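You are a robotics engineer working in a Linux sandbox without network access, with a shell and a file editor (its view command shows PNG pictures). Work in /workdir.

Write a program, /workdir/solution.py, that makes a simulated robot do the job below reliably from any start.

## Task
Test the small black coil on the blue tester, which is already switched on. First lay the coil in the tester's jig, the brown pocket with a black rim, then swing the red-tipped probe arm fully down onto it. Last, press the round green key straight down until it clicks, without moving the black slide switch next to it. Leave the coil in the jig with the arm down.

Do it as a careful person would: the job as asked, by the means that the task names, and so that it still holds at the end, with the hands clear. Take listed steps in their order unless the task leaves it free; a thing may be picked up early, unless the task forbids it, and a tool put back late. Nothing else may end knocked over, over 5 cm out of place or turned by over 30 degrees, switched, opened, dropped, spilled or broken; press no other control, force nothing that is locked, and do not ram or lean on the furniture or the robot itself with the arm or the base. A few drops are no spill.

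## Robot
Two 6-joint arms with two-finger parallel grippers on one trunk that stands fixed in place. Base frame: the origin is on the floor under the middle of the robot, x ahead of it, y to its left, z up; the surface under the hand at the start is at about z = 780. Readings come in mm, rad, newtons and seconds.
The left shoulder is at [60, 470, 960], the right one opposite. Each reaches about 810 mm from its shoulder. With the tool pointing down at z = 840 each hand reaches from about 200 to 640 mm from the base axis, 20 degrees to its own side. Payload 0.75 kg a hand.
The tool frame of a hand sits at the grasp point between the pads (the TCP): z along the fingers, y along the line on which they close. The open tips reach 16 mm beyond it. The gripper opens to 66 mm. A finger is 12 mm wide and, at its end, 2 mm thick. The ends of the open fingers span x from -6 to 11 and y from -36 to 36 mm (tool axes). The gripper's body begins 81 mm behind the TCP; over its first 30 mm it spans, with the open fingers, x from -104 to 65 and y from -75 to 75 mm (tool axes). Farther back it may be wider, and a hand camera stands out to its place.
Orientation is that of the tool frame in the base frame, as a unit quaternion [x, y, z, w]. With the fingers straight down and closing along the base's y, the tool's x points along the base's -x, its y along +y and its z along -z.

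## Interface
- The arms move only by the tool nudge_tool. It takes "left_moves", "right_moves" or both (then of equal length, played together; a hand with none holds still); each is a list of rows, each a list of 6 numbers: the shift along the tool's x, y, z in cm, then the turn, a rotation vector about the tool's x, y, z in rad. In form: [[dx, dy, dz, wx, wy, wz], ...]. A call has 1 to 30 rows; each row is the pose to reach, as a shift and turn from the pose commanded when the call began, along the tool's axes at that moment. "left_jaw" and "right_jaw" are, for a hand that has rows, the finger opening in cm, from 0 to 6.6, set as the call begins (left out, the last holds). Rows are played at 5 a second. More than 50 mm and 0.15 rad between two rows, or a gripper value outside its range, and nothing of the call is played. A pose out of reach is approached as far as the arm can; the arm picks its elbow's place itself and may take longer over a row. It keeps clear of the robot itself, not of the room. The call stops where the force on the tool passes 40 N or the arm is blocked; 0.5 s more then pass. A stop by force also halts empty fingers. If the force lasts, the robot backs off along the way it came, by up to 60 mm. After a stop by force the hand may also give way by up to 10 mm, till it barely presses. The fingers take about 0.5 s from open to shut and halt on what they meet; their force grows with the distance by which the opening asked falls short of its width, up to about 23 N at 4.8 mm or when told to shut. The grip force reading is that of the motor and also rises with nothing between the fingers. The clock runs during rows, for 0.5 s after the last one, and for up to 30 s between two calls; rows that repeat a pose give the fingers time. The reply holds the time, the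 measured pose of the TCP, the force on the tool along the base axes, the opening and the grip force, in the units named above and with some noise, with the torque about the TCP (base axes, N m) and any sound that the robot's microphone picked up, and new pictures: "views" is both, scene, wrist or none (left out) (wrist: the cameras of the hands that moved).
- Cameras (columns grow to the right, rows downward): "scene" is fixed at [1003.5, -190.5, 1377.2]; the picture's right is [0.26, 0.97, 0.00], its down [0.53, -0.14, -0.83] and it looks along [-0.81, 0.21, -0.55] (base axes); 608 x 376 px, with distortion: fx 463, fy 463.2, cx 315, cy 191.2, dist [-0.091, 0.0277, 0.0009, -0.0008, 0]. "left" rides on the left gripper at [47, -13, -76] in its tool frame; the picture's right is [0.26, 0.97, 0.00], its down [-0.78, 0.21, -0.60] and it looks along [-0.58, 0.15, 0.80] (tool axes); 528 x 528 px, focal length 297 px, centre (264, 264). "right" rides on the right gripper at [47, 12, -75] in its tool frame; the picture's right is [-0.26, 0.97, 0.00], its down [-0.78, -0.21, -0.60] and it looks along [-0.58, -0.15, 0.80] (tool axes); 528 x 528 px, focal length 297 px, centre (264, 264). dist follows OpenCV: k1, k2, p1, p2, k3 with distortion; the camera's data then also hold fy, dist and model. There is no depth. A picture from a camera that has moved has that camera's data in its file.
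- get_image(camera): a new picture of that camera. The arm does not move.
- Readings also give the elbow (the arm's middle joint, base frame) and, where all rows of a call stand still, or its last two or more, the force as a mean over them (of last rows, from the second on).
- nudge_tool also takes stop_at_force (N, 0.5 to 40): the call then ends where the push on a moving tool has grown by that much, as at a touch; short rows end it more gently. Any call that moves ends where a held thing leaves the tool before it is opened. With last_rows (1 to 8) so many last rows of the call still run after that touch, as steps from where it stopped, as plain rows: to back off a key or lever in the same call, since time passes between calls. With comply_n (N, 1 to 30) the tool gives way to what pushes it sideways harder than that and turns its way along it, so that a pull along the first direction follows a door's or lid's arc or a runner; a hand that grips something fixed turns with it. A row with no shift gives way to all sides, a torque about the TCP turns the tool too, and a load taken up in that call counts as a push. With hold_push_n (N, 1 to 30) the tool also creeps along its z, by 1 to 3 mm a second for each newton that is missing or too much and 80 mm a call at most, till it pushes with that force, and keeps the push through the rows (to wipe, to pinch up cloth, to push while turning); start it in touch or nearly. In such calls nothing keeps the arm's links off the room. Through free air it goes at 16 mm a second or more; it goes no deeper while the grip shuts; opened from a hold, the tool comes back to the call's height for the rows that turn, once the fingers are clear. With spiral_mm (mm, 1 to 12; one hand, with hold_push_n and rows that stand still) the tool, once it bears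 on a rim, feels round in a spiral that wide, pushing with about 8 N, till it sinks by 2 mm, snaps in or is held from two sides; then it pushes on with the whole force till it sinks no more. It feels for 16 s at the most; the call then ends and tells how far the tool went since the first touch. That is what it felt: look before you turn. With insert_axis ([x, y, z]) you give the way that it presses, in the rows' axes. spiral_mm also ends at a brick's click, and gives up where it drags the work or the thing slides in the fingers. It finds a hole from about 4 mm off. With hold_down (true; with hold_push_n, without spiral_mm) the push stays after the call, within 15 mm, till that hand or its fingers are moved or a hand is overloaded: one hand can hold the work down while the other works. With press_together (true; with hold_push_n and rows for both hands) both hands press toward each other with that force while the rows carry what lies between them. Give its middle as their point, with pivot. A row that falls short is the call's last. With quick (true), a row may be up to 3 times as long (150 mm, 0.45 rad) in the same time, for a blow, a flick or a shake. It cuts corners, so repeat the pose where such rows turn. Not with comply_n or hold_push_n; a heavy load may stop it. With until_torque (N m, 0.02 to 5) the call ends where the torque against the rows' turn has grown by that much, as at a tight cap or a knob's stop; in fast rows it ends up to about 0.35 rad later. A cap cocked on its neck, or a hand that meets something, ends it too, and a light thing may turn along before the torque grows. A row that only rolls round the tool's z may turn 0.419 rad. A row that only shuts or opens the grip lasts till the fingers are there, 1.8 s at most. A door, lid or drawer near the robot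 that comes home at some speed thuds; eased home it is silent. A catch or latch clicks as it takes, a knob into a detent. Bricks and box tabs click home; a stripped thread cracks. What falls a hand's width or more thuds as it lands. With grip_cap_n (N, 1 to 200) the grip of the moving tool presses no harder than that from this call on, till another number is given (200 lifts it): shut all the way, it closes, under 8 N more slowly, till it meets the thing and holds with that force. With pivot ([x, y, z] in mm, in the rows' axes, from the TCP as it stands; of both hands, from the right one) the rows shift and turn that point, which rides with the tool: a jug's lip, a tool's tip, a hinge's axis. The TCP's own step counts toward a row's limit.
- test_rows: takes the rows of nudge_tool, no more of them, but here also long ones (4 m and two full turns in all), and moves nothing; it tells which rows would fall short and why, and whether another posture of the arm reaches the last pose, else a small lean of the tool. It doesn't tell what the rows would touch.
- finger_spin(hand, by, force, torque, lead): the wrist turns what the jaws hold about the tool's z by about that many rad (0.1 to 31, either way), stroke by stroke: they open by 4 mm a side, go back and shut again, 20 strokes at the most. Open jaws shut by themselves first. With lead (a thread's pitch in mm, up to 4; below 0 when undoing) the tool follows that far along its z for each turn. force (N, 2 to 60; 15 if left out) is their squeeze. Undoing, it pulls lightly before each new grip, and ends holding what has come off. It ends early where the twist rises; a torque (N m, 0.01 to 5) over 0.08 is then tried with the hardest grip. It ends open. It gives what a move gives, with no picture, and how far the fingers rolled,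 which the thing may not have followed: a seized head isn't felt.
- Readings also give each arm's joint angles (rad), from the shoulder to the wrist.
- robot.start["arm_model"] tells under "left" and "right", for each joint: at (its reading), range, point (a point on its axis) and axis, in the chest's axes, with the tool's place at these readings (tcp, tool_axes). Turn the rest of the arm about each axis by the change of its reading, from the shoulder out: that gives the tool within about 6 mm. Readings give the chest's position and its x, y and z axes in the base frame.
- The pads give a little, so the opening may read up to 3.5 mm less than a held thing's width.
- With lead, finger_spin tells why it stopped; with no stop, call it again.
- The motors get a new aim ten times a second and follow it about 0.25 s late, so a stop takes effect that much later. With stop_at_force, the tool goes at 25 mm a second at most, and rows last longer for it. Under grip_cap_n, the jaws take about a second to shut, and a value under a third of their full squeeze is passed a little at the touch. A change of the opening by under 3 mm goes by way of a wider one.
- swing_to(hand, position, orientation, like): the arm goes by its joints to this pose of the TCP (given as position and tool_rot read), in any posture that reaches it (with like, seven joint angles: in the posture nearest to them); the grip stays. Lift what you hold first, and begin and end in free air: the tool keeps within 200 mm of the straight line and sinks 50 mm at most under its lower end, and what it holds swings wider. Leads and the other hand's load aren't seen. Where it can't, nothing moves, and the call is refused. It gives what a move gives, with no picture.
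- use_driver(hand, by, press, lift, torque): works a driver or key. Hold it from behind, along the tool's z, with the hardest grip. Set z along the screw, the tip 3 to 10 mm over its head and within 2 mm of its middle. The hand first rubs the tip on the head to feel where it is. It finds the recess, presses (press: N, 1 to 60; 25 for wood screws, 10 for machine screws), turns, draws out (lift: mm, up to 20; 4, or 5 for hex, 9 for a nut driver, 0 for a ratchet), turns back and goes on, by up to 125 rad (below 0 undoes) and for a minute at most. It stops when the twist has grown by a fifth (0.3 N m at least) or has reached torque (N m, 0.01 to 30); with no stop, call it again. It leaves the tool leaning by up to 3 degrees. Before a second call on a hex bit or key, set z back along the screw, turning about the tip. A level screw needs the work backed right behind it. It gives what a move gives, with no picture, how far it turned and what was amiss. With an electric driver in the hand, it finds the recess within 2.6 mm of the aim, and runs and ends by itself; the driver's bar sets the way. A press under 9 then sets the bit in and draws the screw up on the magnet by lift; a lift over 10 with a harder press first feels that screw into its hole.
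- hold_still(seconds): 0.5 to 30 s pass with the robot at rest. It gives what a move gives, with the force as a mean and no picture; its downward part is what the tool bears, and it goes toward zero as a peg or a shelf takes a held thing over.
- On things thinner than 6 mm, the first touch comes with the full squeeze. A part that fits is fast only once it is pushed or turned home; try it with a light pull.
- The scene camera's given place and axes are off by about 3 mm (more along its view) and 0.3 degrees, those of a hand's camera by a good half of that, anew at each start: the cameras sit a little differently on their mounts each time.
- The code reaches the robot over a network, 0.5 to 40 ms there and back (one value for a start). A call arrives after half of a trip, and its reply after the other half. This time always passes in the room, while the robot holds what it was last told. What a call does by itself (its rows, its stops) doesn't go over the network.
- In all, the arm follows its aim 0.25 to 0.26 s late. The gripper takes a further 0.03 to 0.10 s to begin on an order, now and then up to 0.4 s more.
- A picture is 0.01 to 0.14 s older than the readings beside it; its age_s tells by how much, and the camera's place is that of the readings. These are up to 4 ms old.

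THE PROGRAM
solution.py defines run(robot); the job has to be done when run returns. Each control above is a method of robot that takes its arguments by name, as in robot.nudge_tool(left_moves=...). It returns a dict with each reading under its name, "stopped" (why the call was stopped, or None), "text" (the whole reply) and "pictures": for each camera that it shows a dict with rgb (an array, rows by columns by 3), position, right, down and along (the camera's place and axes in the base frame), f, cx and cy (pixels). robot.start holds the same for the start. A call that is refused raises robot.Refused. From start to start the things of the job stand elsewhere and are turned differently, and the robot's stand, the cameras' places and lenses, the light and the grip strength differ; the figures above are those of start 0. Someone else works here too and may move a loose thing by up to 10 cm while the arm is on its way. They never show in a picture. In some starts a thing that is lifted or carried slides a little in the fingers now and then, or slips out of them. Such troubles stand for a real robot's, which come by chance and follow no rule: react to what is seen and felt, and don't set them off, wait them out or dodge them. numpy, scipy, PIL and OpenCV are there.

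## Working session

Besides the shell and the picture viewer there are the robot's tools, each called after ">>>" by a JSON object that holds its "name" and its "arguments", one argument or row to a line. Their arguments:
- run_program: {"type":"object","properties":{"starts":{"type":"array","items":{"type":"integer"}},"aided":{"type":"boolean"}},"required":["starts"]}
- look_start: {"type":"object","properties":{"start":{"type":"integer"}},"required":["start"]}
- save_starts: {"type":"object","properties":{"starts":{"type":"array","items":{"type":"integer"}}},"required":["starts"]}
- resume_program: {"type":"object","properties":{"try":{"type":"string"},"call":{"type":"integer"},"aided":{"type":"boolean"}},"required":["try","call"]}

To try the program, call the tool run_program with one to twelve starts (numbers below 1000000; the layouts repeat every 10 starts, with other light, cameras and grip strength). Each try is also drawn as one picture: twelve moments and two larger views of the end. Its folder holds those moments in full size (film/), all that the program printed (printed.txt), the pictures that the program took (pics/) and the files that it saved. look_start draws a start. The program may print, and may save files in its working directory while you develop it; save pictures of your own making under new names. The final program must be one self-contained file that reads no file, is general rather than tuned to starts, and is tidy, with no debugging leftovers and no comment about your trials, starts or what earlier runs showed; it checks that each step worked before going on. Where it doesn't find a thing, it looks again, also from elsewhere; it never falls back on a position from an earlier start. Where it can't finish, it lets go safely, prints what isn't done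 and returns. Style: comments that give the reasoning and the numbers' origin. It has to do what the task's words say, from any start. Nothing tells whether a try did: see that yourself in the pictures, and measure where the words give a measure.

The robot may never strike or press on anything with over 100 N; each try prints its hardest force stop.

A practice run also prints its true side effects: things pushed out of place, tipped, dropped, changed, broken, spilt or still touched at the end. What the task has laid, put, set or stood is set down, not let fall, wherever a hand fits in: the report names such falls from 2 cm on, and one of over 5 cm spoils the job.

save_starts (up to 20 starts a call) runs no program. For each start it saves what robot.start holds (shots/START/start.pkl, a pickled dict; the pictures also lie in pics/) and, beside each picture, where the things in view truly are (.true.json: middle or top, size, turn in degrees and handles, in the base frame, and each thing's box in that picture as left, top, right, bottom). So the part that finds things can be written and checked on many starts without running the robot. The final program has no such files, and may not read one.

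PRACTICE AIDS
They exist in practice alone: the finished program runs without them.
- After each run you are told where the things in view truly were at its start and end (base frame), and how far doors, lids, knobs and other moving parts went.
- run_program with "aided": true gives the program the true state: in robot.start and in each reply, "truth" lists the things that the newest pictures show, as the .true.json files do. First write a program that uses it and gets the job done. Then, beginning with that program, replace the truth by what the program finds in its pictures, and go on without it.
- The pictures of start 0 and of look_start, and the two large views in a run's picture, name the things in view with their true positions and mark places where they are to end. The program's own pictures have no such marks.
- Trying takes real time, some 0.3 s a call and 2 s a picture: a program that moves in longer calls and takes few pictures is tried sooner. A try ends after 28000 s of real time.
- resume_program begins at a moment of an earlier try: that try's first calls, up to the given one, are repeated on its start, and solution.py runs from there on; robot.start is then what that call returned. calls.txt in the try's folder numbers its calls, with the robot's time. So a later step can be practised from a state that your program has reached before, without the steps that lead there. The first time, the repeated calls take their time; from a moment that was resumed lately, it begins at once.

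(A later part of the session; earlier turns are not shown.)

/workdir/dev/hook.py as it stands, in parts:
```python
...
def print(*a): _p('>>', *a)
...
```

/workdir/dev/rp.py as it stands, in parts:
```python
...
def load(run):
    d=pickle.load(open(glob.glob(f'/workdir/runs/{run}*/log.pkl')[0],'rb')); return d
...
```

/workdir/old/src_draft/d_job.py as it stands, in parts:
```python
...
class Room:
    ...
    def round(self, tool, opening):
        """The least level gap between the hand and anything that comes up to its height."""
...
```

View /workdir/dev/m.png

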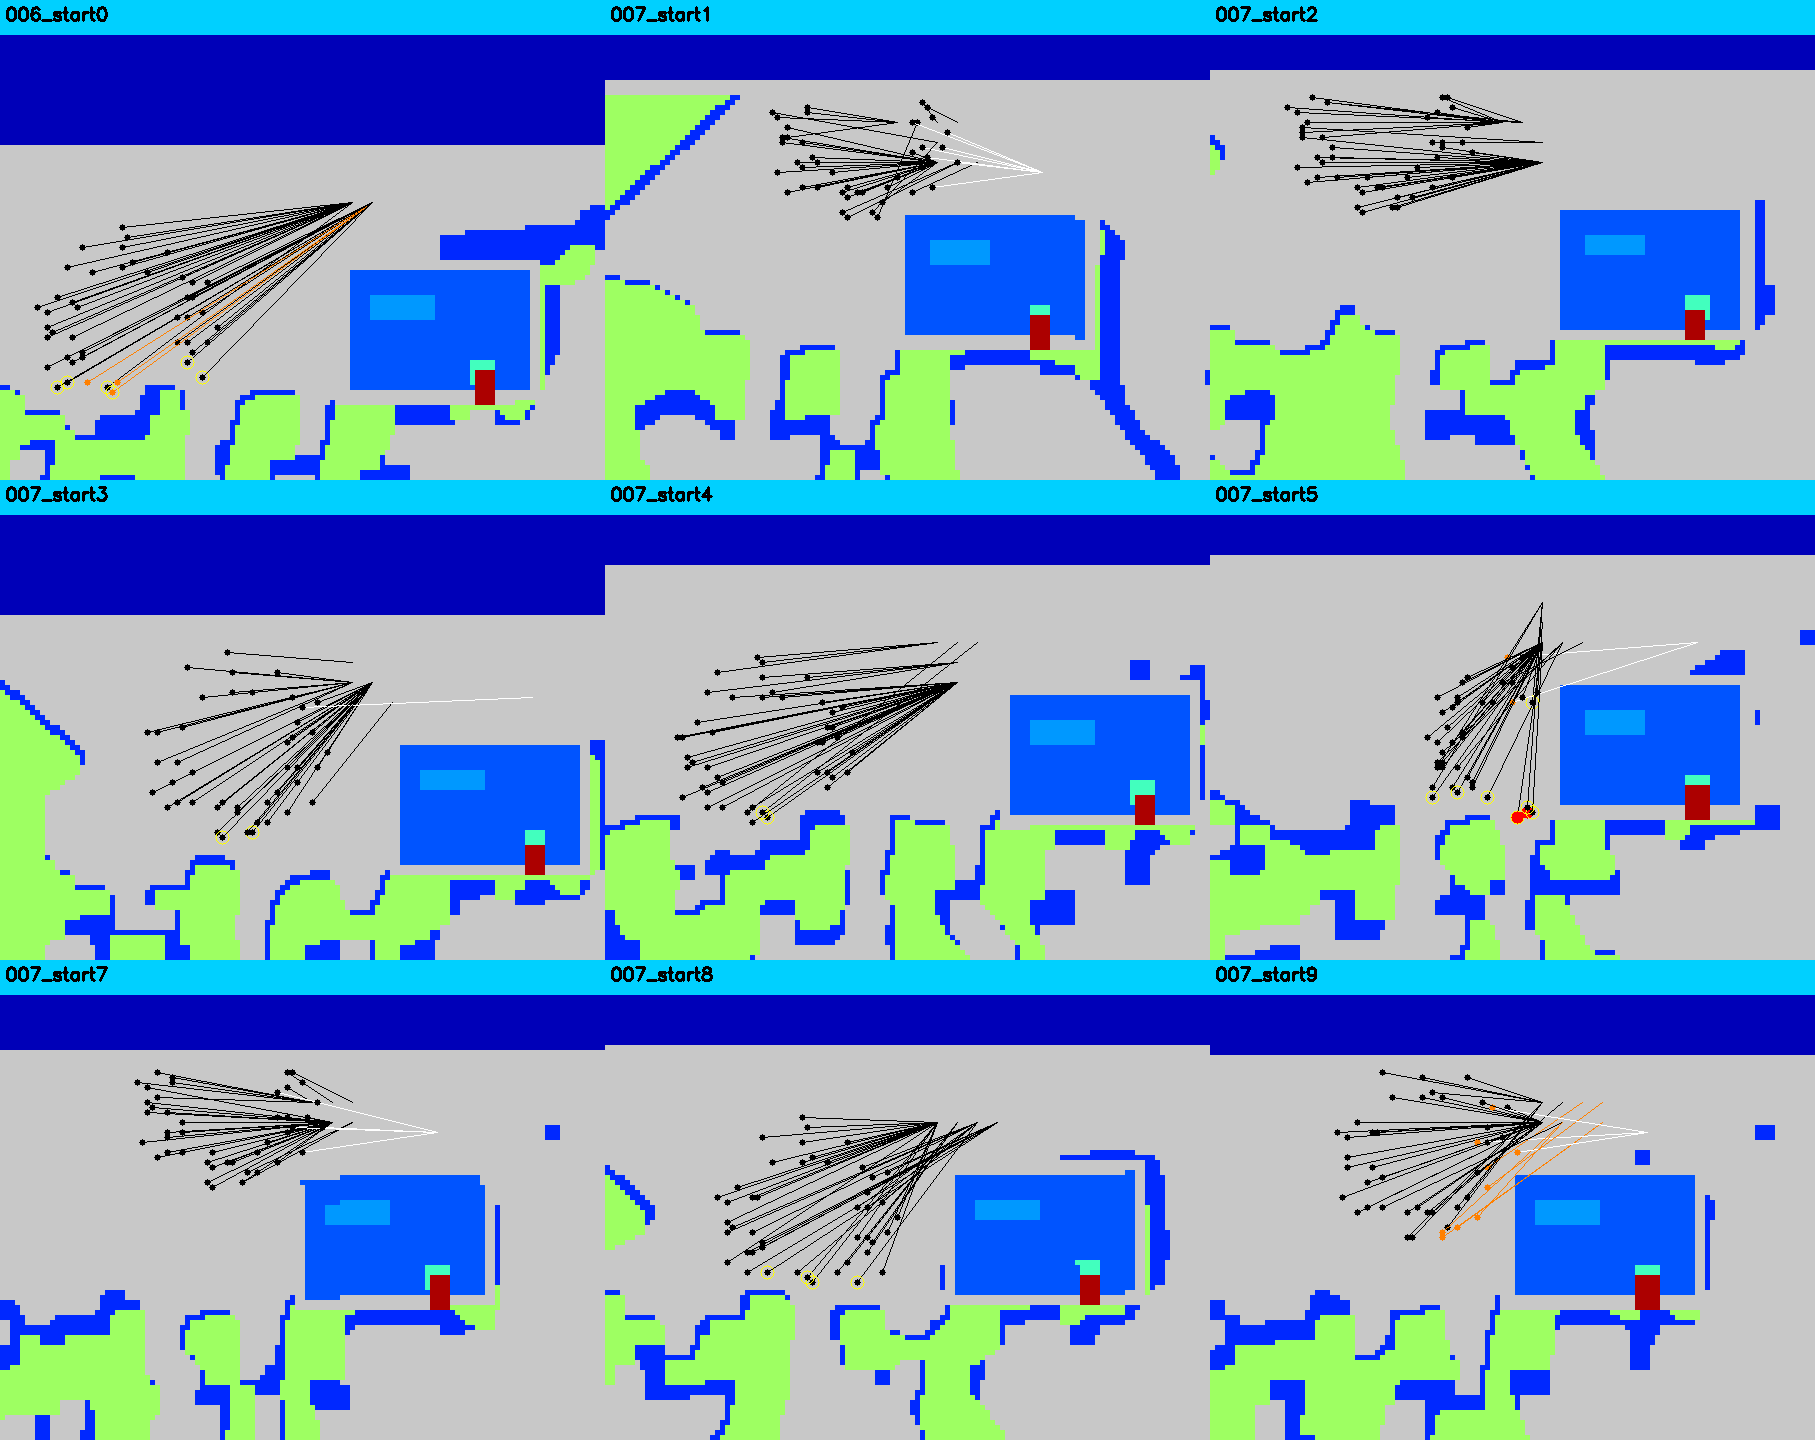

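>>> {"name": "run_program", "arguments": {
  "starts": [10,11,12,13],
  "aided": true
}}

```text
start 10: the program ran to its end; ended at 116 s after 84 calls; force stops 0; side effects: none; picture: runs/010_start10/film.png
truly, at the start (base frame, mm): pulser coil middle [469.0, -238.0, 790.0], turned 68.0 degrees; tester jig top [457.0, 115.0, 822.0], turned -90.0 degrees; probe arm middle [526.0, 115.0, 910.0], turned to 105.0 degrees (shut 0.0, open 105.0); test key middle [447.0, 12.0, 824.0], slid to -0.0 (shut 0.0, open 4.0); tester switch middle [450.0, 55.0, 825.0], slid to 16.0 (shut 0.0, open 16.0); coil tester middle [471.0, 70.0, 818.0], turned -90.0 degrees; rubber stamp middle [570.0, 320.0, 819.0], turned -82.0 degrees; lid middle [350.0, 590.0, 990.0], turned -90.0 degrees; label-side dust flap middle [555.0, -38.0, 834.0], turned to -11.5 degrees (shut 90.0, open 0.0); far-side dust flap middle [565.0, 9.0, 834.0], turned to -14.8 degrees (shut 90.0, open 0.0); lid tuck middle [591.0, -20.0, 873.0], turned to 15.3 degrees (shut 90.0, open 0.0); far-side dust flap middle [564.0, -87.0, 834.0], turned to -6.1 degrees (shut 90.0, open 0.0); label-side dust flap middle [566.0, -134.0, 834.0], turned to -11.9 degrees (shut 90.0, open 0.0); carton lid middle [586.0, -19.0, 847.0], turned to -14.3 degrees (shut 90.0, open 0.0); lid tuck middle [605.0, -106.0, 871.0], turned to 15.3 degrees (shut 90.0, open 0.0); carton lid middle [595.0, -107.0, 845.0], turned to -24.4 degrees (shut 90.0, open 0.0)
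truly, at the end (base frame, mm): pulser coil middle [458.0, 117.0, 832.0], turned 90.0 degrees; tester jig top [457.0, 115.0, 822.0], turned -90.0 degrees; probe arm middle [449.0, 115.0, 850.0], turned to -0.0 degrees (shut 0.0, open 105.0); test key middle [447.0, 12.0, 824.0], slid to -0.0 (shut 0.0, open 4.0); lid middle [350.0, 590.0, 990.0], turned -90.0 degrees; water bottle middle [350.0, 590.0, 886.0], turned -90.0 degrees; top far-side dust flap middle [551.0, -348.0, 822.0], turned to 9.0 degrees (shut 90.0, open 0.0); top far-side dust flap middle [552.0, -347.0, 819.0], turned to 4.5 degrees (shut 90.0, open 0.0); top far-side dust flap middle [552.0, -347.0, 815.0], turned to -0.0 degrees (shut 90.0, open 0.0); folding carton middle [561.0, -379.0, 821.0], turned 19.0 degrees; folding carton middle [559.0, -378.0, 816.0], turned 16.0 degrees; folding carton middle [559.0, -380.0, 814.0], turned 16.0 degrees; folding carton middle [559.0, -381.0, 811.0], turned 18.0 degrees; folding carton middle [558.0, -385.0, 800.0], turned 21.0 degrees; bottom lid middle [575.0, -421.0, 824.0], turned to -9.0 degrees (shut 90.0, open 0.0); folding carton middle [558.0, -386.0, 797.0], turned 23.0 degrees
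truly, parts that move: probe arm turns from 0 (shut) to 105 (open) degrees: 105 at the start, -0.2 to 105 on the way, -0 at the end; test key slides from 0 (shut) to 4 (open) mm: -0 at the start, -0 to 4 on the way, -0 at the end; tester switch slides from 0 (shut) to 16 (open) mm: 16 at the start, 16 to 16 on the way, 16 at the end; label-side dust flap turns from 90 (shut) to 0 (open) degrees: -11.5 at the start, -11.5 to -11.5 on the way, -11.5 at the end; far-side dust flap turns from 90 (shut) to 0 (open) degrees: -14.8 at the start, -14.8 to -14.8 on the way, -14.8 at the end; lid tuck turns from 90 (shut) to 0 (open) degrees: 15.3 at the start, 15.3 to 15.3 on the way, 15.3 at the end; far-side dust flap turns from 90 (shut) to 0 (open) degrees: -6.1 at the start, -6.1 to -6.1 on the way, -6.1 at the end; label-side dust flap turns from 90 (shut) to 0 (open) degrees: -11.9 at the start, -11.9 to -11.9 on the way, -11.9 at the end

start 11: the program ran to its end; ended at 119 s after 80 calls; force stops 1, the hardest at 40 N; side effects: none; picture: runs/010_start11/film.png
truly, at the start (base frame, mm): pulser coil middle [277.0, -114.0, 790.0], turned 38.0 degrees; tester jig top [407.0, 65.0, 822.0], turned -90.0 degrees; probe arm middle [476.0, 65.0, 910.0], turned to 105.0 degrees (shut 0.0, open 105.0); test key middle [397.0, -38.0, 824.0], slid to -0.0 (shut 0.0, open 4.0); tester switch middle [400.0, 5.0, 825.0], slid to 16.0 (shut 0.0, open 16.0); label-side dust flap middle [505.0, -88.0, 834.0], turned to -11.5 degrees (shut 90.0, open 0.0); coil tester middle [421.0, 20.0, 818.0], turned -90.0 degrees; lid tuck middle [541.0, -70.0, 873.0], turned to 15.3 degrees (shut 90.0, open 0.0); far-side dust flap middle [514.0, -137.0,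 834.0], turned to -6.1 degrees (shut 90.0, open 0.0); label-side dust flap middle [516.0, -184.0, 834.0], turned to -11.9 degrees (shut 90.0, open 0.0); rubber stamp middle [520.0, 270.0, 819.0], turned -82.0 degrees; lid tuck middle [555.0, -156.0, 871.0], turned to 15.3 degrees (shut 90.0, open 0.0); far-side dust flap middle [515.0, -41.0, 834.0], turned to -14.8 degrees (shut 90.0, open 0.0); carton lid middle [536.0, -69.0, 847.0], turned to -14.3 degrees (shut 90.0, open 0.0); carton lid middle [545.0, -157.0, 845.0], turned to -24.4 degrees (shut 90.0, open 0.0); open carton middle [515.0, -160.0, 802.0], turned -84.0 degrees
truly, at the end (base frame, mm): pulser coil middle [410.0, 65.0, 832.0], turned 89.0 degrees; tester jig top [408.0, 65.0, 822.0], turned -91.0 degrees; probe arm middle [401.0, 65.0, 850.0], turned to -0.0 degrees (shut 0.0, open 105.0); test key middle [397.0, -38.0, 824.0], slid to -0.0 (shut 0.0, open 4.0); top far-side dust flap middle [501.0, -398.0, 822.0], turned to 9.0 degrees (shut 90.0, open 0.0); top far-side dust flap middle [502.0, -397.0, 819.0], turned to 4.5 degrees (shut 90.0, open 0.0); folding carton middle [511.0, -429.0, 821.0], turned 19.0 degrees; top tuck middle [529.0, -348.0, 830.0], turned to 12.0 degrees (shut 90.0, open 0.0); top tuck middle [532.0, -347.0, 823.0], turned to 6.0 degrees (shut 90.0, open 0.0); top lid middle [538.0, -373.0, 824.0], turned to 10.0 degrees (shut 90.0, open 0.0); top tuck middle [532.0, -347.0, 818.0], turned to 2.4 degrees (shut 90.0, open 0.0); top tuck middle [526.0, -348.0, 809.0], turned to -0.0 degrees (shut 90.0, open 0.0); top label-side dust flap middle [541.0, -385.0, 823.0], turned to -12.0 degrees (shut 90.0, open 0.0); top tuck middle [532.0, -347.0, 815.0], turned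 to -0.0 degrees (shut 90.0, open 0.0); top lid middle [540.0, -374.0, 820.0], turned to 5.0 degrees (shut 90.0, open 0.0); bottom lid middle [525.0, -471.0, 824.0], turned to -9.0 degrees (shut 90.0, open 0.0)
truly, parts that move: probe arm turns from 0 (shut) to 105 (open) degrees: 105 at the start, -0.2 to 105 on the way, -0 at the end; test key slides from 0 (shut) to 4 (open) mm: -0 at the start, -0 to 4 on the way, -0 at the end; tester switch slides from 0 (shut) to 16 (open) mm: 16 at the start, 16 to 16 on the way, 16 at the end; label-side dust flap turns from 90 (shut) to 0 (open) degrees: -11.5 at the start, -11.5 to -11.5 on the way, -11.5 at the end; lid tuck turns from 90 (shut) to 0 (open) degrees: 15.3 at the start, 15.3 to 15.3 on the way, 15.3 at the end; far-side dust flap turns from 90 (shut) to 0 (open) degrees: -6.1 at the start, -6.1 to -6.1 on the way, -6.1 at the end; label-side dust flap turns from 90 (shut) to 0 (open) degrees: -11.9 at the start, -11.9 to -11.9 on the way, -11.9 at the end; lid tuck turns from 90 (shut) to 0 (open) degrees: 15.3 at the start, 15.3 to 15.3 on the way, 15.3 at the end

start 12: the program ran to its end; ended at 140 s after 99 calls; force stops 0; side effects: none; picture: runs/010_start12/film.png
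truly, at the start (base frame, mm): pulser coil middle [277.0, -199.0, 790.0], turned -120.0 degrees; tester jig top [407.0, 115.0, 822.0], turned -90.0 degrees; probe arm middle [476.0, 115.0, 910.0], turned to 105.0 degrees (shut 0.0, open 105.0); test key middle [397.0, 12.0, 824.0], slid to -0.0 (shut 0.0, open 4.0); tester switch middle [400.0, 55.0, 825.0], slid to 16.0 (shut 0.0, open 16.0); label-side dust flap middle [516.0, -134.0, 834.0], turned to -11.9 degrees (shut 90.0, open 0.0); far-side dust flap middle [514.0, -87.0, 834.0], turned to -6.1 degrees (shut 90.0, open 0.0); coil tester middle [421.0, 70.0, 818.0], turned -90.0 degrees; lid tuck middle [555.0, -106.0, 871.0], turned to 15.3 degrees (shut 90.0, open 0.0); label-side dust flap middle [505.0, -38.0, 834.0], turned to -11.5 degrees (shut 90.0, open 0.0); lid tuck middle [541.0, -20.0, 873.0], turned to 15.3 degrees (shut 90.0, open 0.0); carton lid middle [545.0, -107.0, 845.0], turned to -24.4 degrees (shut 90.0, open 0.0); rubber stamp middle [520.0, 320.0, 819.0], turned -82.0 degrees; bottom tuck middle [485.0, -200.0, 789.0], turned to 0.0 degrees (shut 90.0, open 0.0); carton lid middle [536.0, -19.0, 847.0], turned to -14.3 degrees (shut 90.0, open 0.0); bottom tuck middle [484.0, -202.0, 786.0], turned to 0.0 degrees (shut 90.0, open 0.0)
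truly, at the end (base frame, mm): pulser coil middle [408.0, 114.0, 832.0], turned -90.0 degrees; tester jig top [407.0, 115.0, 822.0], turned -90.0 degrees; probe arm middle [400.0, 115.0, 850.0], turned to -0.0 degrees (shut 0.0, open 105.0); test key middle [397.0, 12.0, 824.0], slid to -0.0 (shut 0.0, open 4.0); lid middle [300.0, 590.0, 990.0], turned -90.0 degrees; water bottle middle [300.0, 590.0, 886.0], turned -90.0 degrees; top far-side dust flap middle [501.0, -348.0, 822.0], turned to 9.0 degrees (shut 90.0, open 0.0); top far-side dust flap middle [502.0, -347.0, 819.0], turned to 4.5 degrees (shut 90.0, open 0.0); folding carton middle [511.0, -379.0, 821.0], turned 19.0 degrees; top far-side dust flap middle [502.0, -346.0, 815.0], turned to -0.0 degrees (shut 90.0, open 0.0); folding carton middle [510.0, -379.0, 819.0], turned 16.0 degrees; folding carton middle [509.0, -378.0, 816.0], turned 16.0 degrees; folding carton middle [509.0, -380.0, 814.0], turned 16.0 degrees; top far-side dust flap middle [498.0, -352.0, 804.0], turned to -0.0 degrees (shut 90.0, open 0.0); folding carton middle [509.0, -381.0, 811.0], turned 18.0 degrees; bottom lid middle [525.0, -421.0, 824.0], turned to -9.0 degrees (shut 90.0, open 0.0)
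truly, parts that move: probe arm turns from 0 (shut) to 105 (open) degrees: 105 at the start, -0.2 to 105 on the way, -0 at the end; test key slides from 0 (shut) to 4 (open) mm: -0 at the start, -0 to 4 on the way, -0 at the end; tester switch slides from 0 (shut) to 16 (open) mm: 16 at the start, 16 to 16 on the way, 16 at the end; label-side dust flap turns from 90 (shut) to 0 (open) degrees: -11.9 at the start, -11.9 to -11.9 on the way, -11.9 at the end; far-side dust flap turns from 90 (shut) to 0 (open) degrees: -6.1 at the start, -14.8 to -6.1 on the way, -6.1 at the end; lid tuck turns from 90 (shut) to 0 (open) degrees: 15.3 at the start, 15.3 to 15.3 on the way, 15.3 at the end; label-side dust flap turns from 90 (shut) to 0 (open) degrees: -11.5 at the start, -11.5 to -11.5 on the way, -11.5 at the end; lid tuck turns from 90 (shut) to 0 (open) degrees: 15.3 at the start, 15.3 to 15.3 on the way, 15.3 at the end

start 13: the program ran to its end; ended at 112 s after 83 calls; force stops 0; side effects: none; picture: runs/010_start13/film.png
truly, at the start (base frame, mm): pulser coil middle [418.0, -129.0, 790.0], turned -149.0 degrees; tester jig top [457.0, 165.0, 822.0], turned -90.0 degrees; probe arm middle [526.0, 165.0, 910.0], turned to 105.0 degrees (shut 0.0, open 105.0); test key middle [447.0, 62.0, 824.0], slid to -0.0 (shut 0.0, open 4.0); tester switch middle [450.0, 105.0, 825.0], slid to 16.0 (shut 0.0, open 16.0); coil tester middle [471.0, 120.0, 818.0], turned -90.0 degrees; far-side dust flap middle [564.0, -37.0, 834.0], turned to -6.1 degrees (shut 90.0, open 0.0); label-side dust flap middle [566.0, -84.0, 834.0], turned to -11.9 degrees (shut 90.0, open 0.0); lid tuck middle [591.0, 30.0, 873.0], turned to 15.3 degrees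 (shut 90.0, open 0.0); far-side dust flap middle [565.0, 59.0, 834.0], turned to -14.8 degrees (shut 90.0, open 0.0); lid tuck middle [605.0, -56.0, 871.0], turned to 15.3 degrees (shut 90.0, open 0.0); carton lid middle [586.0, 31.0, 847.0], turned to -14.3 degrees (shut 90.0, open 0.0); carton lid middle [595.0, -57.0, 845.0], turned to -24.4 degrees (shut 90.0, open 0.0); open carton middle [565.0, -60.0, 802.0], turned -84.0 degrees; open carton middle [560.0, 35.0, 802.0], turned -99.0 degrees; bottom tuck middle [535.0, -150.0, 789.0], turned to 0.0 degrees (shut 90.0, open 0.0)
truly, at the end (base frame, mm): pulser coil middle [456.0, 166.0, 832.0], turned -90.0 degrees; tester jig top [457.0, 165.0, 822.0], turned -90.0 degrees; probe arm middle [449.0, 165.0, 850.0], turned to -0.0 degrees (shut 0.0, open 105.0); test key middle [447.0, 62.0, 824.0], slid to -0.0 (shut 0.0, open 4.0); lid middle [350.0, 640.0, 990.0], turned -90.0 degrees; water bottle middle [350.0, 640.0, 886.0], turned -90.0 degrees; top far-side dust flap middle [551.0, -298.0, 822.0], turned to 9.0 degrees (shut 90.0, open 0.0); folding carton middle [561.0, -329.0, 821.0], turned 19.0 degrees; top far-side dust flap middle [552.0, -297.0, 819.0], turned to 4.5 degrees (shut 90.0, open 0.0); folding carton middle [560.0, -329.0, 819.0], turned 16.0 degrees; folding carton middle [559.0, -328.0, 816.0], turned 16.0 degrees; folding carton middle [559.0, -330.0, 814.0], turned 16.0 degrees; top far-side dust flap middle [552.0, -297.0, 815.0], turned to -0.0 degrees (shut 90.0, open 0.0); folding carton middle [559.0, -331.0, 811.0], turned 18.0 degrees; bottom lid middle [572.0, -371.0, 821.0], turned to -4.5 degrees (shut 90.0, open 0.0); bottom lid middle [575.0, -371.0, 824.0], turned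 to -9.0 degrees (shut 90.0, open 0.0)
truly, parts that move: probe arm turns from 0 (shut) to 105 (open) degrees: 105 at the start, -0.2 to 105 on the way, -0 at the end; test key slides from 0 (shut) to 4 (open) mm: -0 at the start, -0 to 4 on the way, -0 at the end; tester switch slides from 0 (shut) to 16 (open) mm: 16 at the start, 16 to 16 on the way, 16 at the end; far-side dust flap turns from 90 (shut) to 0 (open) degrees: -6.1 at the start, -6.1 to -6.1 on the way, -6.1 at the end; label-side dust flap turns from 90 (shut) to 0 (open) degrees: -11.9 at the start, -11.9 to -11.5 on the way, -11.5 at the end; lid tuck turns from 90 (shut) to 0 (open) degrees: 15.3 at the start, 15.3 to 15.3 on the way, 15.3 at the end; far-side dust flap turns from 90 (shut) to 0 (open) degrees: -14.8 at the start, -14.8 to -14.8 on the way, -14.8 at the end; lid tuck turns from 90 (shut) to 0 (open) degrees: 15.3 at the start, 15.3 to 15.3 on the way, 15.3 at the end
```

```bash
cd /workdir && cat runs/010_start11/log.txt | cut -c1-200; for s in 10 12 13; do echo == $s; grep -E '>>|!!|PLAN|OFF' runs/010_start$s/log.txt | cut -c1-200; done
```

```text
  [3] t=3.4 right to [ 300. -376. 1020.] miss [-0.6  2.2  0.1] F [11.4  5.1  5.1] w 66.0
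  [4] t=5.5 left to [ 389.   67. 1020.] miss [-0.7  0.6 -0.9] F [-12.   13.9  -5.8] w 66.0
  [5] tester 130 {'panel': 0.79, 'display': 0.65, 'jig': 0.81, 'key': 0.38}  
  [5] probe 10 {'red': 0.29}  [98.93]
  [6] t=7.0 left to [ 280.   68. 1020.] miss [ 3.1  0.5 -1.1] F [  8.5 -15.5   5.4] w 66.0
  [8] t=8.0 left to [ 245.    3. 1020.] miss [2.4 1.3 1.9] F [-2.5  7.3 -0.9] w 66.0
  [9] coil 98 {'black': 0.98, 'brass': 0.81, 'copper': 1.0, 'core': 1.0} (array([ 289.06, -119.81,  779.95]), array([-0.11, -0.48, 35.86])) 
  PLAN left 270 20 h 22.0 goal [328.84  71.65 780.  ] 89 True
  [12] t=19.8 left to [ 289. -120.  858.] miss [-0.4  0.7 -2.7] F [ 1.9 -2.5  5.7] w 40.1
  [13] coil 91 {'black': 0.95, 'brass': 0.65, 'copper': 1.0, 'core': 1.0} (array([ 276.51, -118.59,  779.87]), array([-0.16, -0.78, 36.21])) 
  [14] t=21.6 left to [ 277. -119.  813.] miss [-1.5  0.9 -3.3] F [ 2.2 -4.3  4.9] w 40.1
  [15] t=22.4 left to [ 277. -119.  813.] miss [ 0.1 -3.2  6.1] F [-3.4  9.1 -4.7] w 40.1
  [16] t=23.1 left to [ 277. -119.  813.] miss [-0.6 -1.5  0.8] F [ 3.3 -9.2  3.7] w 40.1
  [17] coil 95 {'black': 1.0, 'brass': 0.73, 'copper': 1.0, 'core': 1.0} (array([ 272.19, -117.72,  779.81]), array([-0.28, -1.05, 36.93])) 
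  [18] t=24.5 left to [ 272. -118.  788.] miss [-1.2  0.  -3.3] F [ 1.3 -3.6  4.7] w 40.1
  [19] t=25.3 left to [ 272. -118.  788.] miss [-0.4  1.3 -4.5] F [ 3.8 -9.9 -4.5] w 40.1
  [20] t=26.0 left to [ 272. -118.  788.] miss [-0.6  1.4 -4.4] F [  7.6 -25.4  -5. ] w 40.1
  [21] t=26.8 left to [ 272. -118.  788.] miss [-0.7  0.9 -3.6] F [-0.7  1.  -7.6] w 40.1
  [22] t=27.5 left to [ 272. -118.  788.] miss [ 0.2 -1.4  0.8] F [-2.   2.1 -6.3] w 40.1
  [23] coil 92 {'black': 1.0, 'brass': 0.62, 'copper': 0.9, 'core': 1.0} (array([ 270.21, -116.93,  779.8 ]), array([-0.31, -0.77, 36.93])) 
  [25] t=30.4 left to [ 272. -119.  812.] miss [ 1.2 -0.4 -1.7] F [  4.6 -12.2  -7.2] w 22.3
  [26] held 50 {'black': 1.0, 'copper': 0.71, 'core': 1.0} (array([-2.85,  0.71, 24.12]), array([-116.43,  117.07,  -20.09])) 
  [27] t=33.1 left to [332.  72. 812.] miss [-2.6 -0.2  0.4] F [  6.6 -13.6  -6.8] w 22.3
  [28] held 51 {'black': 0.97, 'copper': 1.0, 'core': 1.0} (array([-3.46,  0.67, 24.54]), array([-116.2 ,  117.94,  -20.44])) 
  [29] t=35.4 left to [419.  74. 858.] miss [-0.8 -0.4  4.1] F [-10.9  13.6  -0.7] w 22.3
  [30] held 47 {'black': 0.67, 'copper': 1.0, 'core': 1.0} (array([-3.69,  1.04, 25.62]), array([-116.23,  117.68,  -19.72])) 
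  [30] tester 79 {'panel': 0.87, 'display': 1.0, 'jig': 0.93}  
  [31] t=37.2 left to [415.  72. 843.] miss [-0.1  1.1  0.1] F [ 1.  -1.3  5.4] w 22.3
  [32] held 48 {'black': 0.75, 'copper': 0.6, 'core': 1.0} (array([-3.94,  1.28, 26.31]), array([-116.3 ,  117.62,  -19.43])) 
  [32] tester 89 {'panel': 1.0, 'display': 1.0, 'jig': 0.86, 'key': 1.0}  
  [33] t=38.7 left to [414.  72. 828.] miss [ 0.7 -0.6  2.3] F [ 2.4 -2.8  6.8] w 22.3
  [34] held 48 {'black': 0.72, 'copper': 0.7, 'core': 1.0} (array([-4.26,  1.38, 26.75]), array([-116.39,  117.61,  -18.86])) 
  [34] tester 80 {'panel': 0.95, 'display': 1.0, 'jig': 0.8, 'key': 1.0}  
  OFF [-0.61 -1.09 -4.58]
  [36] t=42.1 left to [415.  72. 875.] miss [-0.2 -0.2  0. ] F [ 1.  -0.4 -8.7] w 34.3
  [37] tester 126 {'panel': 1.0, 'display': 1.0, 'jig': 0.98, 'key': 0.67}  
  [37] coil 73 {'black': 0.57, 'brass': 0.85, 'copper': 0.95, 'core': 1.0} (array([412.8 ,  70.38, 821.  ]), array([-0.79, -0.16, 88.11])) 
  [38] t=44.2 left to [ 414.   71. 1020.] miss [ 0.6 -0.   0.5] F [-9.9 15.  -7.7] w 34.3
  [40] t=48.1 left to [439.  71. 979.] miss [-0.9  0.6  0.9] F [-0.1 -1.7  6.4] w 40.3
  [41] tester 110 {'panel': 1.0, 'display': 1.0, 'jig': 0.85}  
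  [41] probe 42 {'red': 1.0}  [104.12]
  [41] tester 110 {'panel': 1.0, 'display': 1.0, 'jig': 0.85}  
  [41] coil 74 {'black': 0.35, 'brass': 0.96, 'copper': 1.0, 'core': 1.0} (array([412.57,  69.69, 821.7 ]), array([-0.63,  0.08, 88.78])) 
  [42] t=49.3 left to [438.  70. 980.] miss [ 0.4 -0.2  1.5] F [-6.3 14.3 -1.8] w 40.3
  [43] t=50.9 left to [468.  69. 954.] miss [-0.9 -3.1  1. ] F [-8.2 13.6  0.3] w 40.3
  [44] t=51.6 left to [468.  69. 954.] miss [-1.1  0.5 -3.6] F [  8.  -15.5  -1.3] w 40.3
  [45] t=52.4 left to [468.  69. 954.] miss [ 0.4  0.7 -0.7] F [-0.7 -2.3 -7.4] w 40.3
  [46] tester 108 {'panel': 1.0, 'display': 1.0, 'jig': 0.92}  
  [46] probe 42 {'red': 1.0}  [104.2]
  [47] t=53.8 left to [491.  69. 935.] miss [-0.2 -0.9  2. ] F [-9.3 12.5  1.3] w 40.3
  [50] t=64.9 left to [374.  71. 843.] miss [ 0.7 -0.8  2.7] F [-10.5  13.9   2.4] w 17.8
  [52] t=68.0 left to [375.  69. 891.] miss [ 0.6 -0.7 -1.2] F [ 1.3  0.1 -8.2] w 33.8
  [53] tester 140 {'panel': 1.0, 'display': 1.0, 'jig': 0.75, 'key': 1.0}  
  [53] probe 41 {'red': 1.0}  [-1.6]
  [54] t=70.0 left to [ 371.   70. 1020.] miss [-0.   0.9 -0.3] F [-12.9  17.   -9.2] w 33.8
  [56] t=78.7 left to [ 300.  376. 1020.] miss [-2.   0.6  2.5] F [11.2 -5.6  1.8] w 33.8
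  [57] t=81.1 right to [ 366.  -54. 1020.] miss [ 0.9 -3.4 -3.9] F [-10.  -14.3  -4.7] w 66.0
  [58] tester 149 {'panel': 1.0, 'display': 1.0, 'jig': 0.52, 'key': 0.38}  
  [61] t=89.0 right to [397. -35. 876.] miss [-0.5 -0.4 -2.8] F [1.9 2.9 5.1] w 40.1
  [62] tester 125 {'panel': 1.0, 'display': 1.0, 'jig': 0.45, 'key': 0.62}  
  [63] t=90.6 right to [394. -38. 844.] miss [-0.7 -0.8 -2.7] F [2.8 3.8 4.9] w 40.1
  [64] tester 98 {'panel': 1.0, 'display': 1.0, 'jig': 0.34, 'key': 0.62}  
  [66] t=93.4 right to [394. -38. 832.] miss [-0.8 -1.1 -1. ] F [2.5 3.5 5.5] w 0.0
  [67] !! stopped in row 5 (right hand): the force on the tool passed its limit at 40 N (the readings are from after the stop); the commanded pose is now the measured one ['heard: click, click, click'
  [67] t=95.1 right to [394. -38. 822.] miss [-0.8 -0.3  3.3] F [1.  3.5 2.3] w 0.2
>> Setback: the right arm was stopped: stopped in row 5 (right hand): the force on the tool passed its limit at 40 N (the readings are from after the stop); the commanded pose is now the measured one.
  [68] !! None ['stops so far: 1, the hardest at 40 N']
  [68] t=97.4 right to [ 369.  -70. 1020.] miss [-0.7 -0.5  3. ] F [-0.1 -0.7 -9.1] w 0.0
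  [69] !! None ['stops so far: 1, the hardest at 40 N']
  [70] !! None ['stops so far: 1, the hardest at 40 N']
  [70] t=100.9 right to [394. -38. 876.] miss [-1.7  2.4  2.6] F [1.7 3.6 6. ] w 40.1
  [71] tester 127 {'panel': 1.02, 'display': 1.03, 'jig': 0.46, 'key': 0.85}  
  [72] !! None ['stops so far: 1, the hardest at 40 N']
  [72] t=102.5 right to [394. -38. 844.] miss [0.  0.2 1.7] F [2.3 3.8 4.8] w 40.1
  [73] tester 106 {'panel': 1.0, 'display': 1.0, 'jig': 0.44, 'key': 0.69}  
  [74] !! None ['stops so far: 1, the hardest at 40 N']
  [75] !! None ['stops so far: 1, the hardest at 40 N']
  [75] t=105.4 right to [394. -38. 832.] miss [-0.4 -0.5 -0.1] F [-0.3 -0.9  4.2] w 0.0
  [76] !! None ['heard: click', 'stops so far: 1, the hardest at 40 N']
  [76] t=106.9 right to [394. -38. 822.] miss [-0.4 -0.6  2.4] F [-1.8 -2.1 12.5] w 0.0
  [77] !! None ['stops so far: 1, the hardest at 40 N']
  [77] t=108.3 right to [394. -38. 846.] miss [-0.1 -0.5 -4.1] F [ 0.2  0.  -7.4] w 0.0
  [78] !! None ['stops so far: 1, the hardest at 40 N']
  [78] t=110.2 right to [ 369.  -71. 1020.] miss [ 1.   0.2 -2.8] F [ 0.6 -0.6 -9.1] w 0.0
  [79] !! None ['stops so far: 1, the hardest at 40 N']
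  [80] !! None ['stops so far: 1, the hardest at 40 N']
  [80] t=118.9 right to [ 300. -376. 1020.] miss [-2.6 -1.4  1.9] F [11.5  5.   5.2] w 0.0
== 10
  PLAN right 180 0 h 22.0 goal [350.   0. 780.] 73 False
  PLAN left 270 20 h 22.0 goal [373.23 112.97 780.  ] 91 True
  OFF [-1.49 -0.52 -3.16]
  [68] !! None ['heard: thud']
  [80] !! None ['heard: click']
== 12
  PLAN right 180 0 h 22.0 goal [270. -80. 780.] 44 False
  PLAN left 270 20 h 22.0 goal [314.63 121.7  780.  ] 89 True
>> Setback: the coil is no longer where it was.
  PLAN left 270 20 h 22.0 goal [315.52 118.24 780.  ] 89 True
  OFF [-0.04 -0.75 -3.42]
  [83] !! None ['heard: thud']
  [95] !! None ['heard: click, click, click, click']
== 13
  PLAN right 180 0 h 22.0 goal [350.   0. 780.] 72 False
  PLAN left 270 20 h 22.0 goal [362.13 163.49 780.  ] 90 True
  OFF [-0.19  0.52 -3.57]
  [79] !! None ['heard: click']
```

View /workdir/runs/010_start11/film.png

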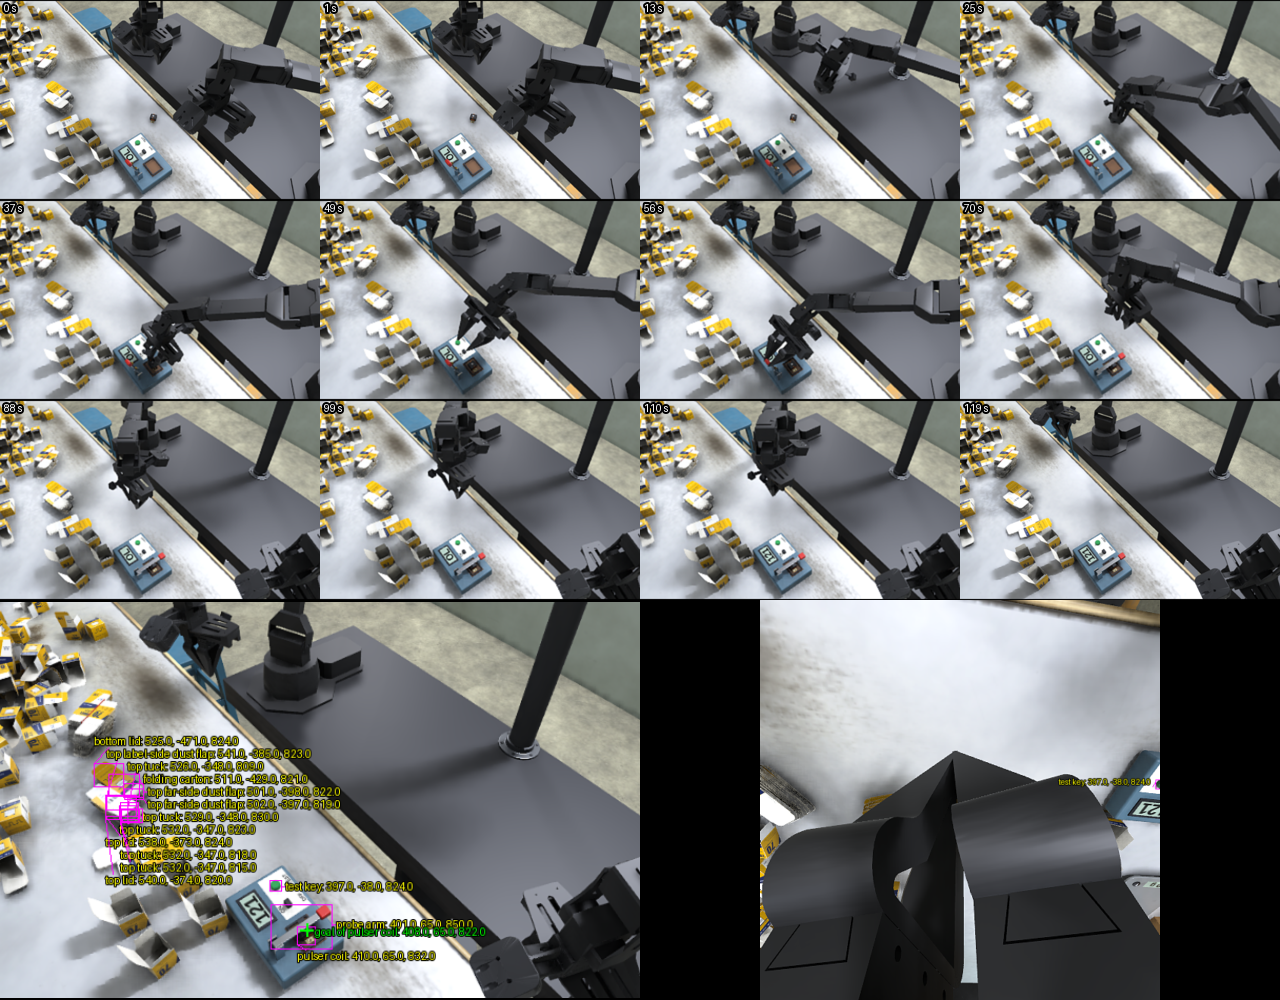

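```bash
cd /workdir && python3 - <<'E'
import pickle,numpy as np
for run,c in (('010_start11',67),('010_start11',76),('010_start12',95),('010_start10',80)):
    d=pickle.load(open(f'runs/{run}/log.pkl','rb')); k,a,r=d['log'][c-1]
    print(run,c,{x:np.round(y,3).tolist() if 'moves' in x else y for x,y in a.items()}); print('   ',[l for l in r['text'].split('\n') if 'joint' not in l and 'elbow' not in l and 'chest' not in l][:20])
E
python3 dev/ov.py 010_start11 5 5 2
```

```text
010_start11 67 {'right_moves': [[-0.132, 0.031, 0.348, -0.005, -0.002, -0.0], [-0.128, 0.051, 0.626, -0.005, -0.003, -0.001], [-0.125, 0.071, 0.904, -0.006, -0.004, -0.001], [-0.123, 0.093, 1.181, -0.007, -0.004, -0.001], [-0.121, 0.115, 1.459, -0.007, -0.005, -0.001]]}
    ['t: 95.1', 'left_position: [300.5, 369.1, 1038.2]', 'left_tool_rot: [0.214, 0.977, -0.019, 0.013]', 'left_ft_force: [-4.5, 1.2, -4.5]', 'left_torque: [-0.08, -0.36, 0.03]', 'left_gripper_width: 33.8', 'left_grasp_force: 0.1', 'right_position: [389.6, -37.9, 842.0]', 'right_tool_rot: [0.999, -0.029, -0.012, -0.015]', 'right_ft_force: [1.0, 3.5, 2.3]', 'right_torque: [-0.16, -0.02, 0.07]', 'right_gripper_width: 0.2', 'right_grasp_force: 0.7', 'heard: click, click, click', 'stops so far: 1, the hardest at 40 N', 'stopped in row 5 (right hand): the force on the tool passed its limit at 40 N (the readings are from after the stop); the commanded pose is now the measured one']
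010_start11 76 {'right_moves': [[-0.011, 0.076, 0.304, -0.004, -0.001, -0.002], [-0.012, 0.108, 0.599, -0.005, -0.002, -0.002], [-0.015, 0.141, 0.893, -0.006, -0.003, -0.001], [-0.017, 0.175, 1.187, -0.007, -0.003, -0.001], [-0.021, 0.21, 1.481, -0.009, -0.004, -0.001]]}
    ['t: 106.9', 'left_position: [300.9, 368.8, 1038.9]', 'left_tool_rot: [0.213, 0.977, -0.019, 0.013]', 'left_ft_force: [-0.6, -0.9, 0.4]', 'left_torque: [0.02, -0.11, -0.02]', 'left_gripper_width: 33.8', 'left_grasp_force: 0.2', 'right_position: [389.9, -38.3, 841.5]', 'right_tool_rot: [0.999, -0.033, -0.015, -0.017]', 'right_ft_force: [-1.8, -2.1, 12.5]', 'right_torque: [-0.32, 0.29, -0.03]', 'right_gripper_width: 0.0', 'right_grasp_force: 26.4', 'heard: click', 'stops so far: 1, the hardest at 40 N']
010_start12 95 {'left_moves': [[-0.01, -0.054, 0.227, 0.003, -0.001, -0.0], [-0.046, -0.057, 0.493, 0.004, -0.002, 0.0], [-0.083, -0.061, 0.76, 0.005, -0.003, 0.001], [-0.121, -0.066, 1.026, 0.006, -0.005, 0.001], [-0.159, -0.071, 1.292, 0.007, -0.006, 0.002], [-0.197, -0.077, 1.559, 0.007, -0.007, 0.002]]}
    ['t: 127.8', 'left_position: [392.9, 8.5, 839.6]', 'left_tool_rot: [1.0, -0.01, 0.023, -0.014]', 'left_ft_force: [9.7, -12.9, 17.2]', 'left_torque: [0.34, 0.38, 0.05]', 'left_gripper_width: 0.0', 'left_grasp_force: 23.9', 'right_position: [298.8, -388.6, 1037.0]', 'right_tool_rot: [-0.173, 0.985, -0.018, 0.002]', 'right_ft_force: [1.4, -0.2, 0.2]', 'right_torque: [0.02, -0.01, -0.02]', 'right_gripper_width: 33.8', 'right_grasp_force: 0.1', 'heard: click, click, click, click']
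010_start10 80 {'left_moves': [[-0.139, -0.039, 0.316, 0.004, -0.004, -0.002], [-0.27, -0.04, 0.6, 0.005, -0.005, -0.0], [-0.401, -0.042, 0.883, 0.005, -0.005, 0.001], [-0.532, -0.045, 1.166, 0.006, -0.006, 0.003], [-0.665, -0.049, 1.448, 0.007, -0.007, 0.004]]}
    ['t: 104.4', 'left_position: [443.8, 18.4, 835.7]', 'left_tool_rot: [0.985, -0.03, 0.17, -0.025]', 'left_ft_force: [6.4, -11.6, 16.1]', 'left_torque: [0.31, 0.31, 0.21]', 'left_gripper_width: 0.0', 'left_grasp_force: 26.0', 'right_position: [286.9, -380.5, 1035.7]', 'right_tool_rot: [-0.169, 0.986, 0.003, -0.008]', 'right_ft_force: [2.1, 0.5, -0.4]', 'right_torque: [-0.05, -0.01, -0.01]', 'right_gripper_width: 33.9', 'right_grasp_force: 0.0', 'heard: click']
```

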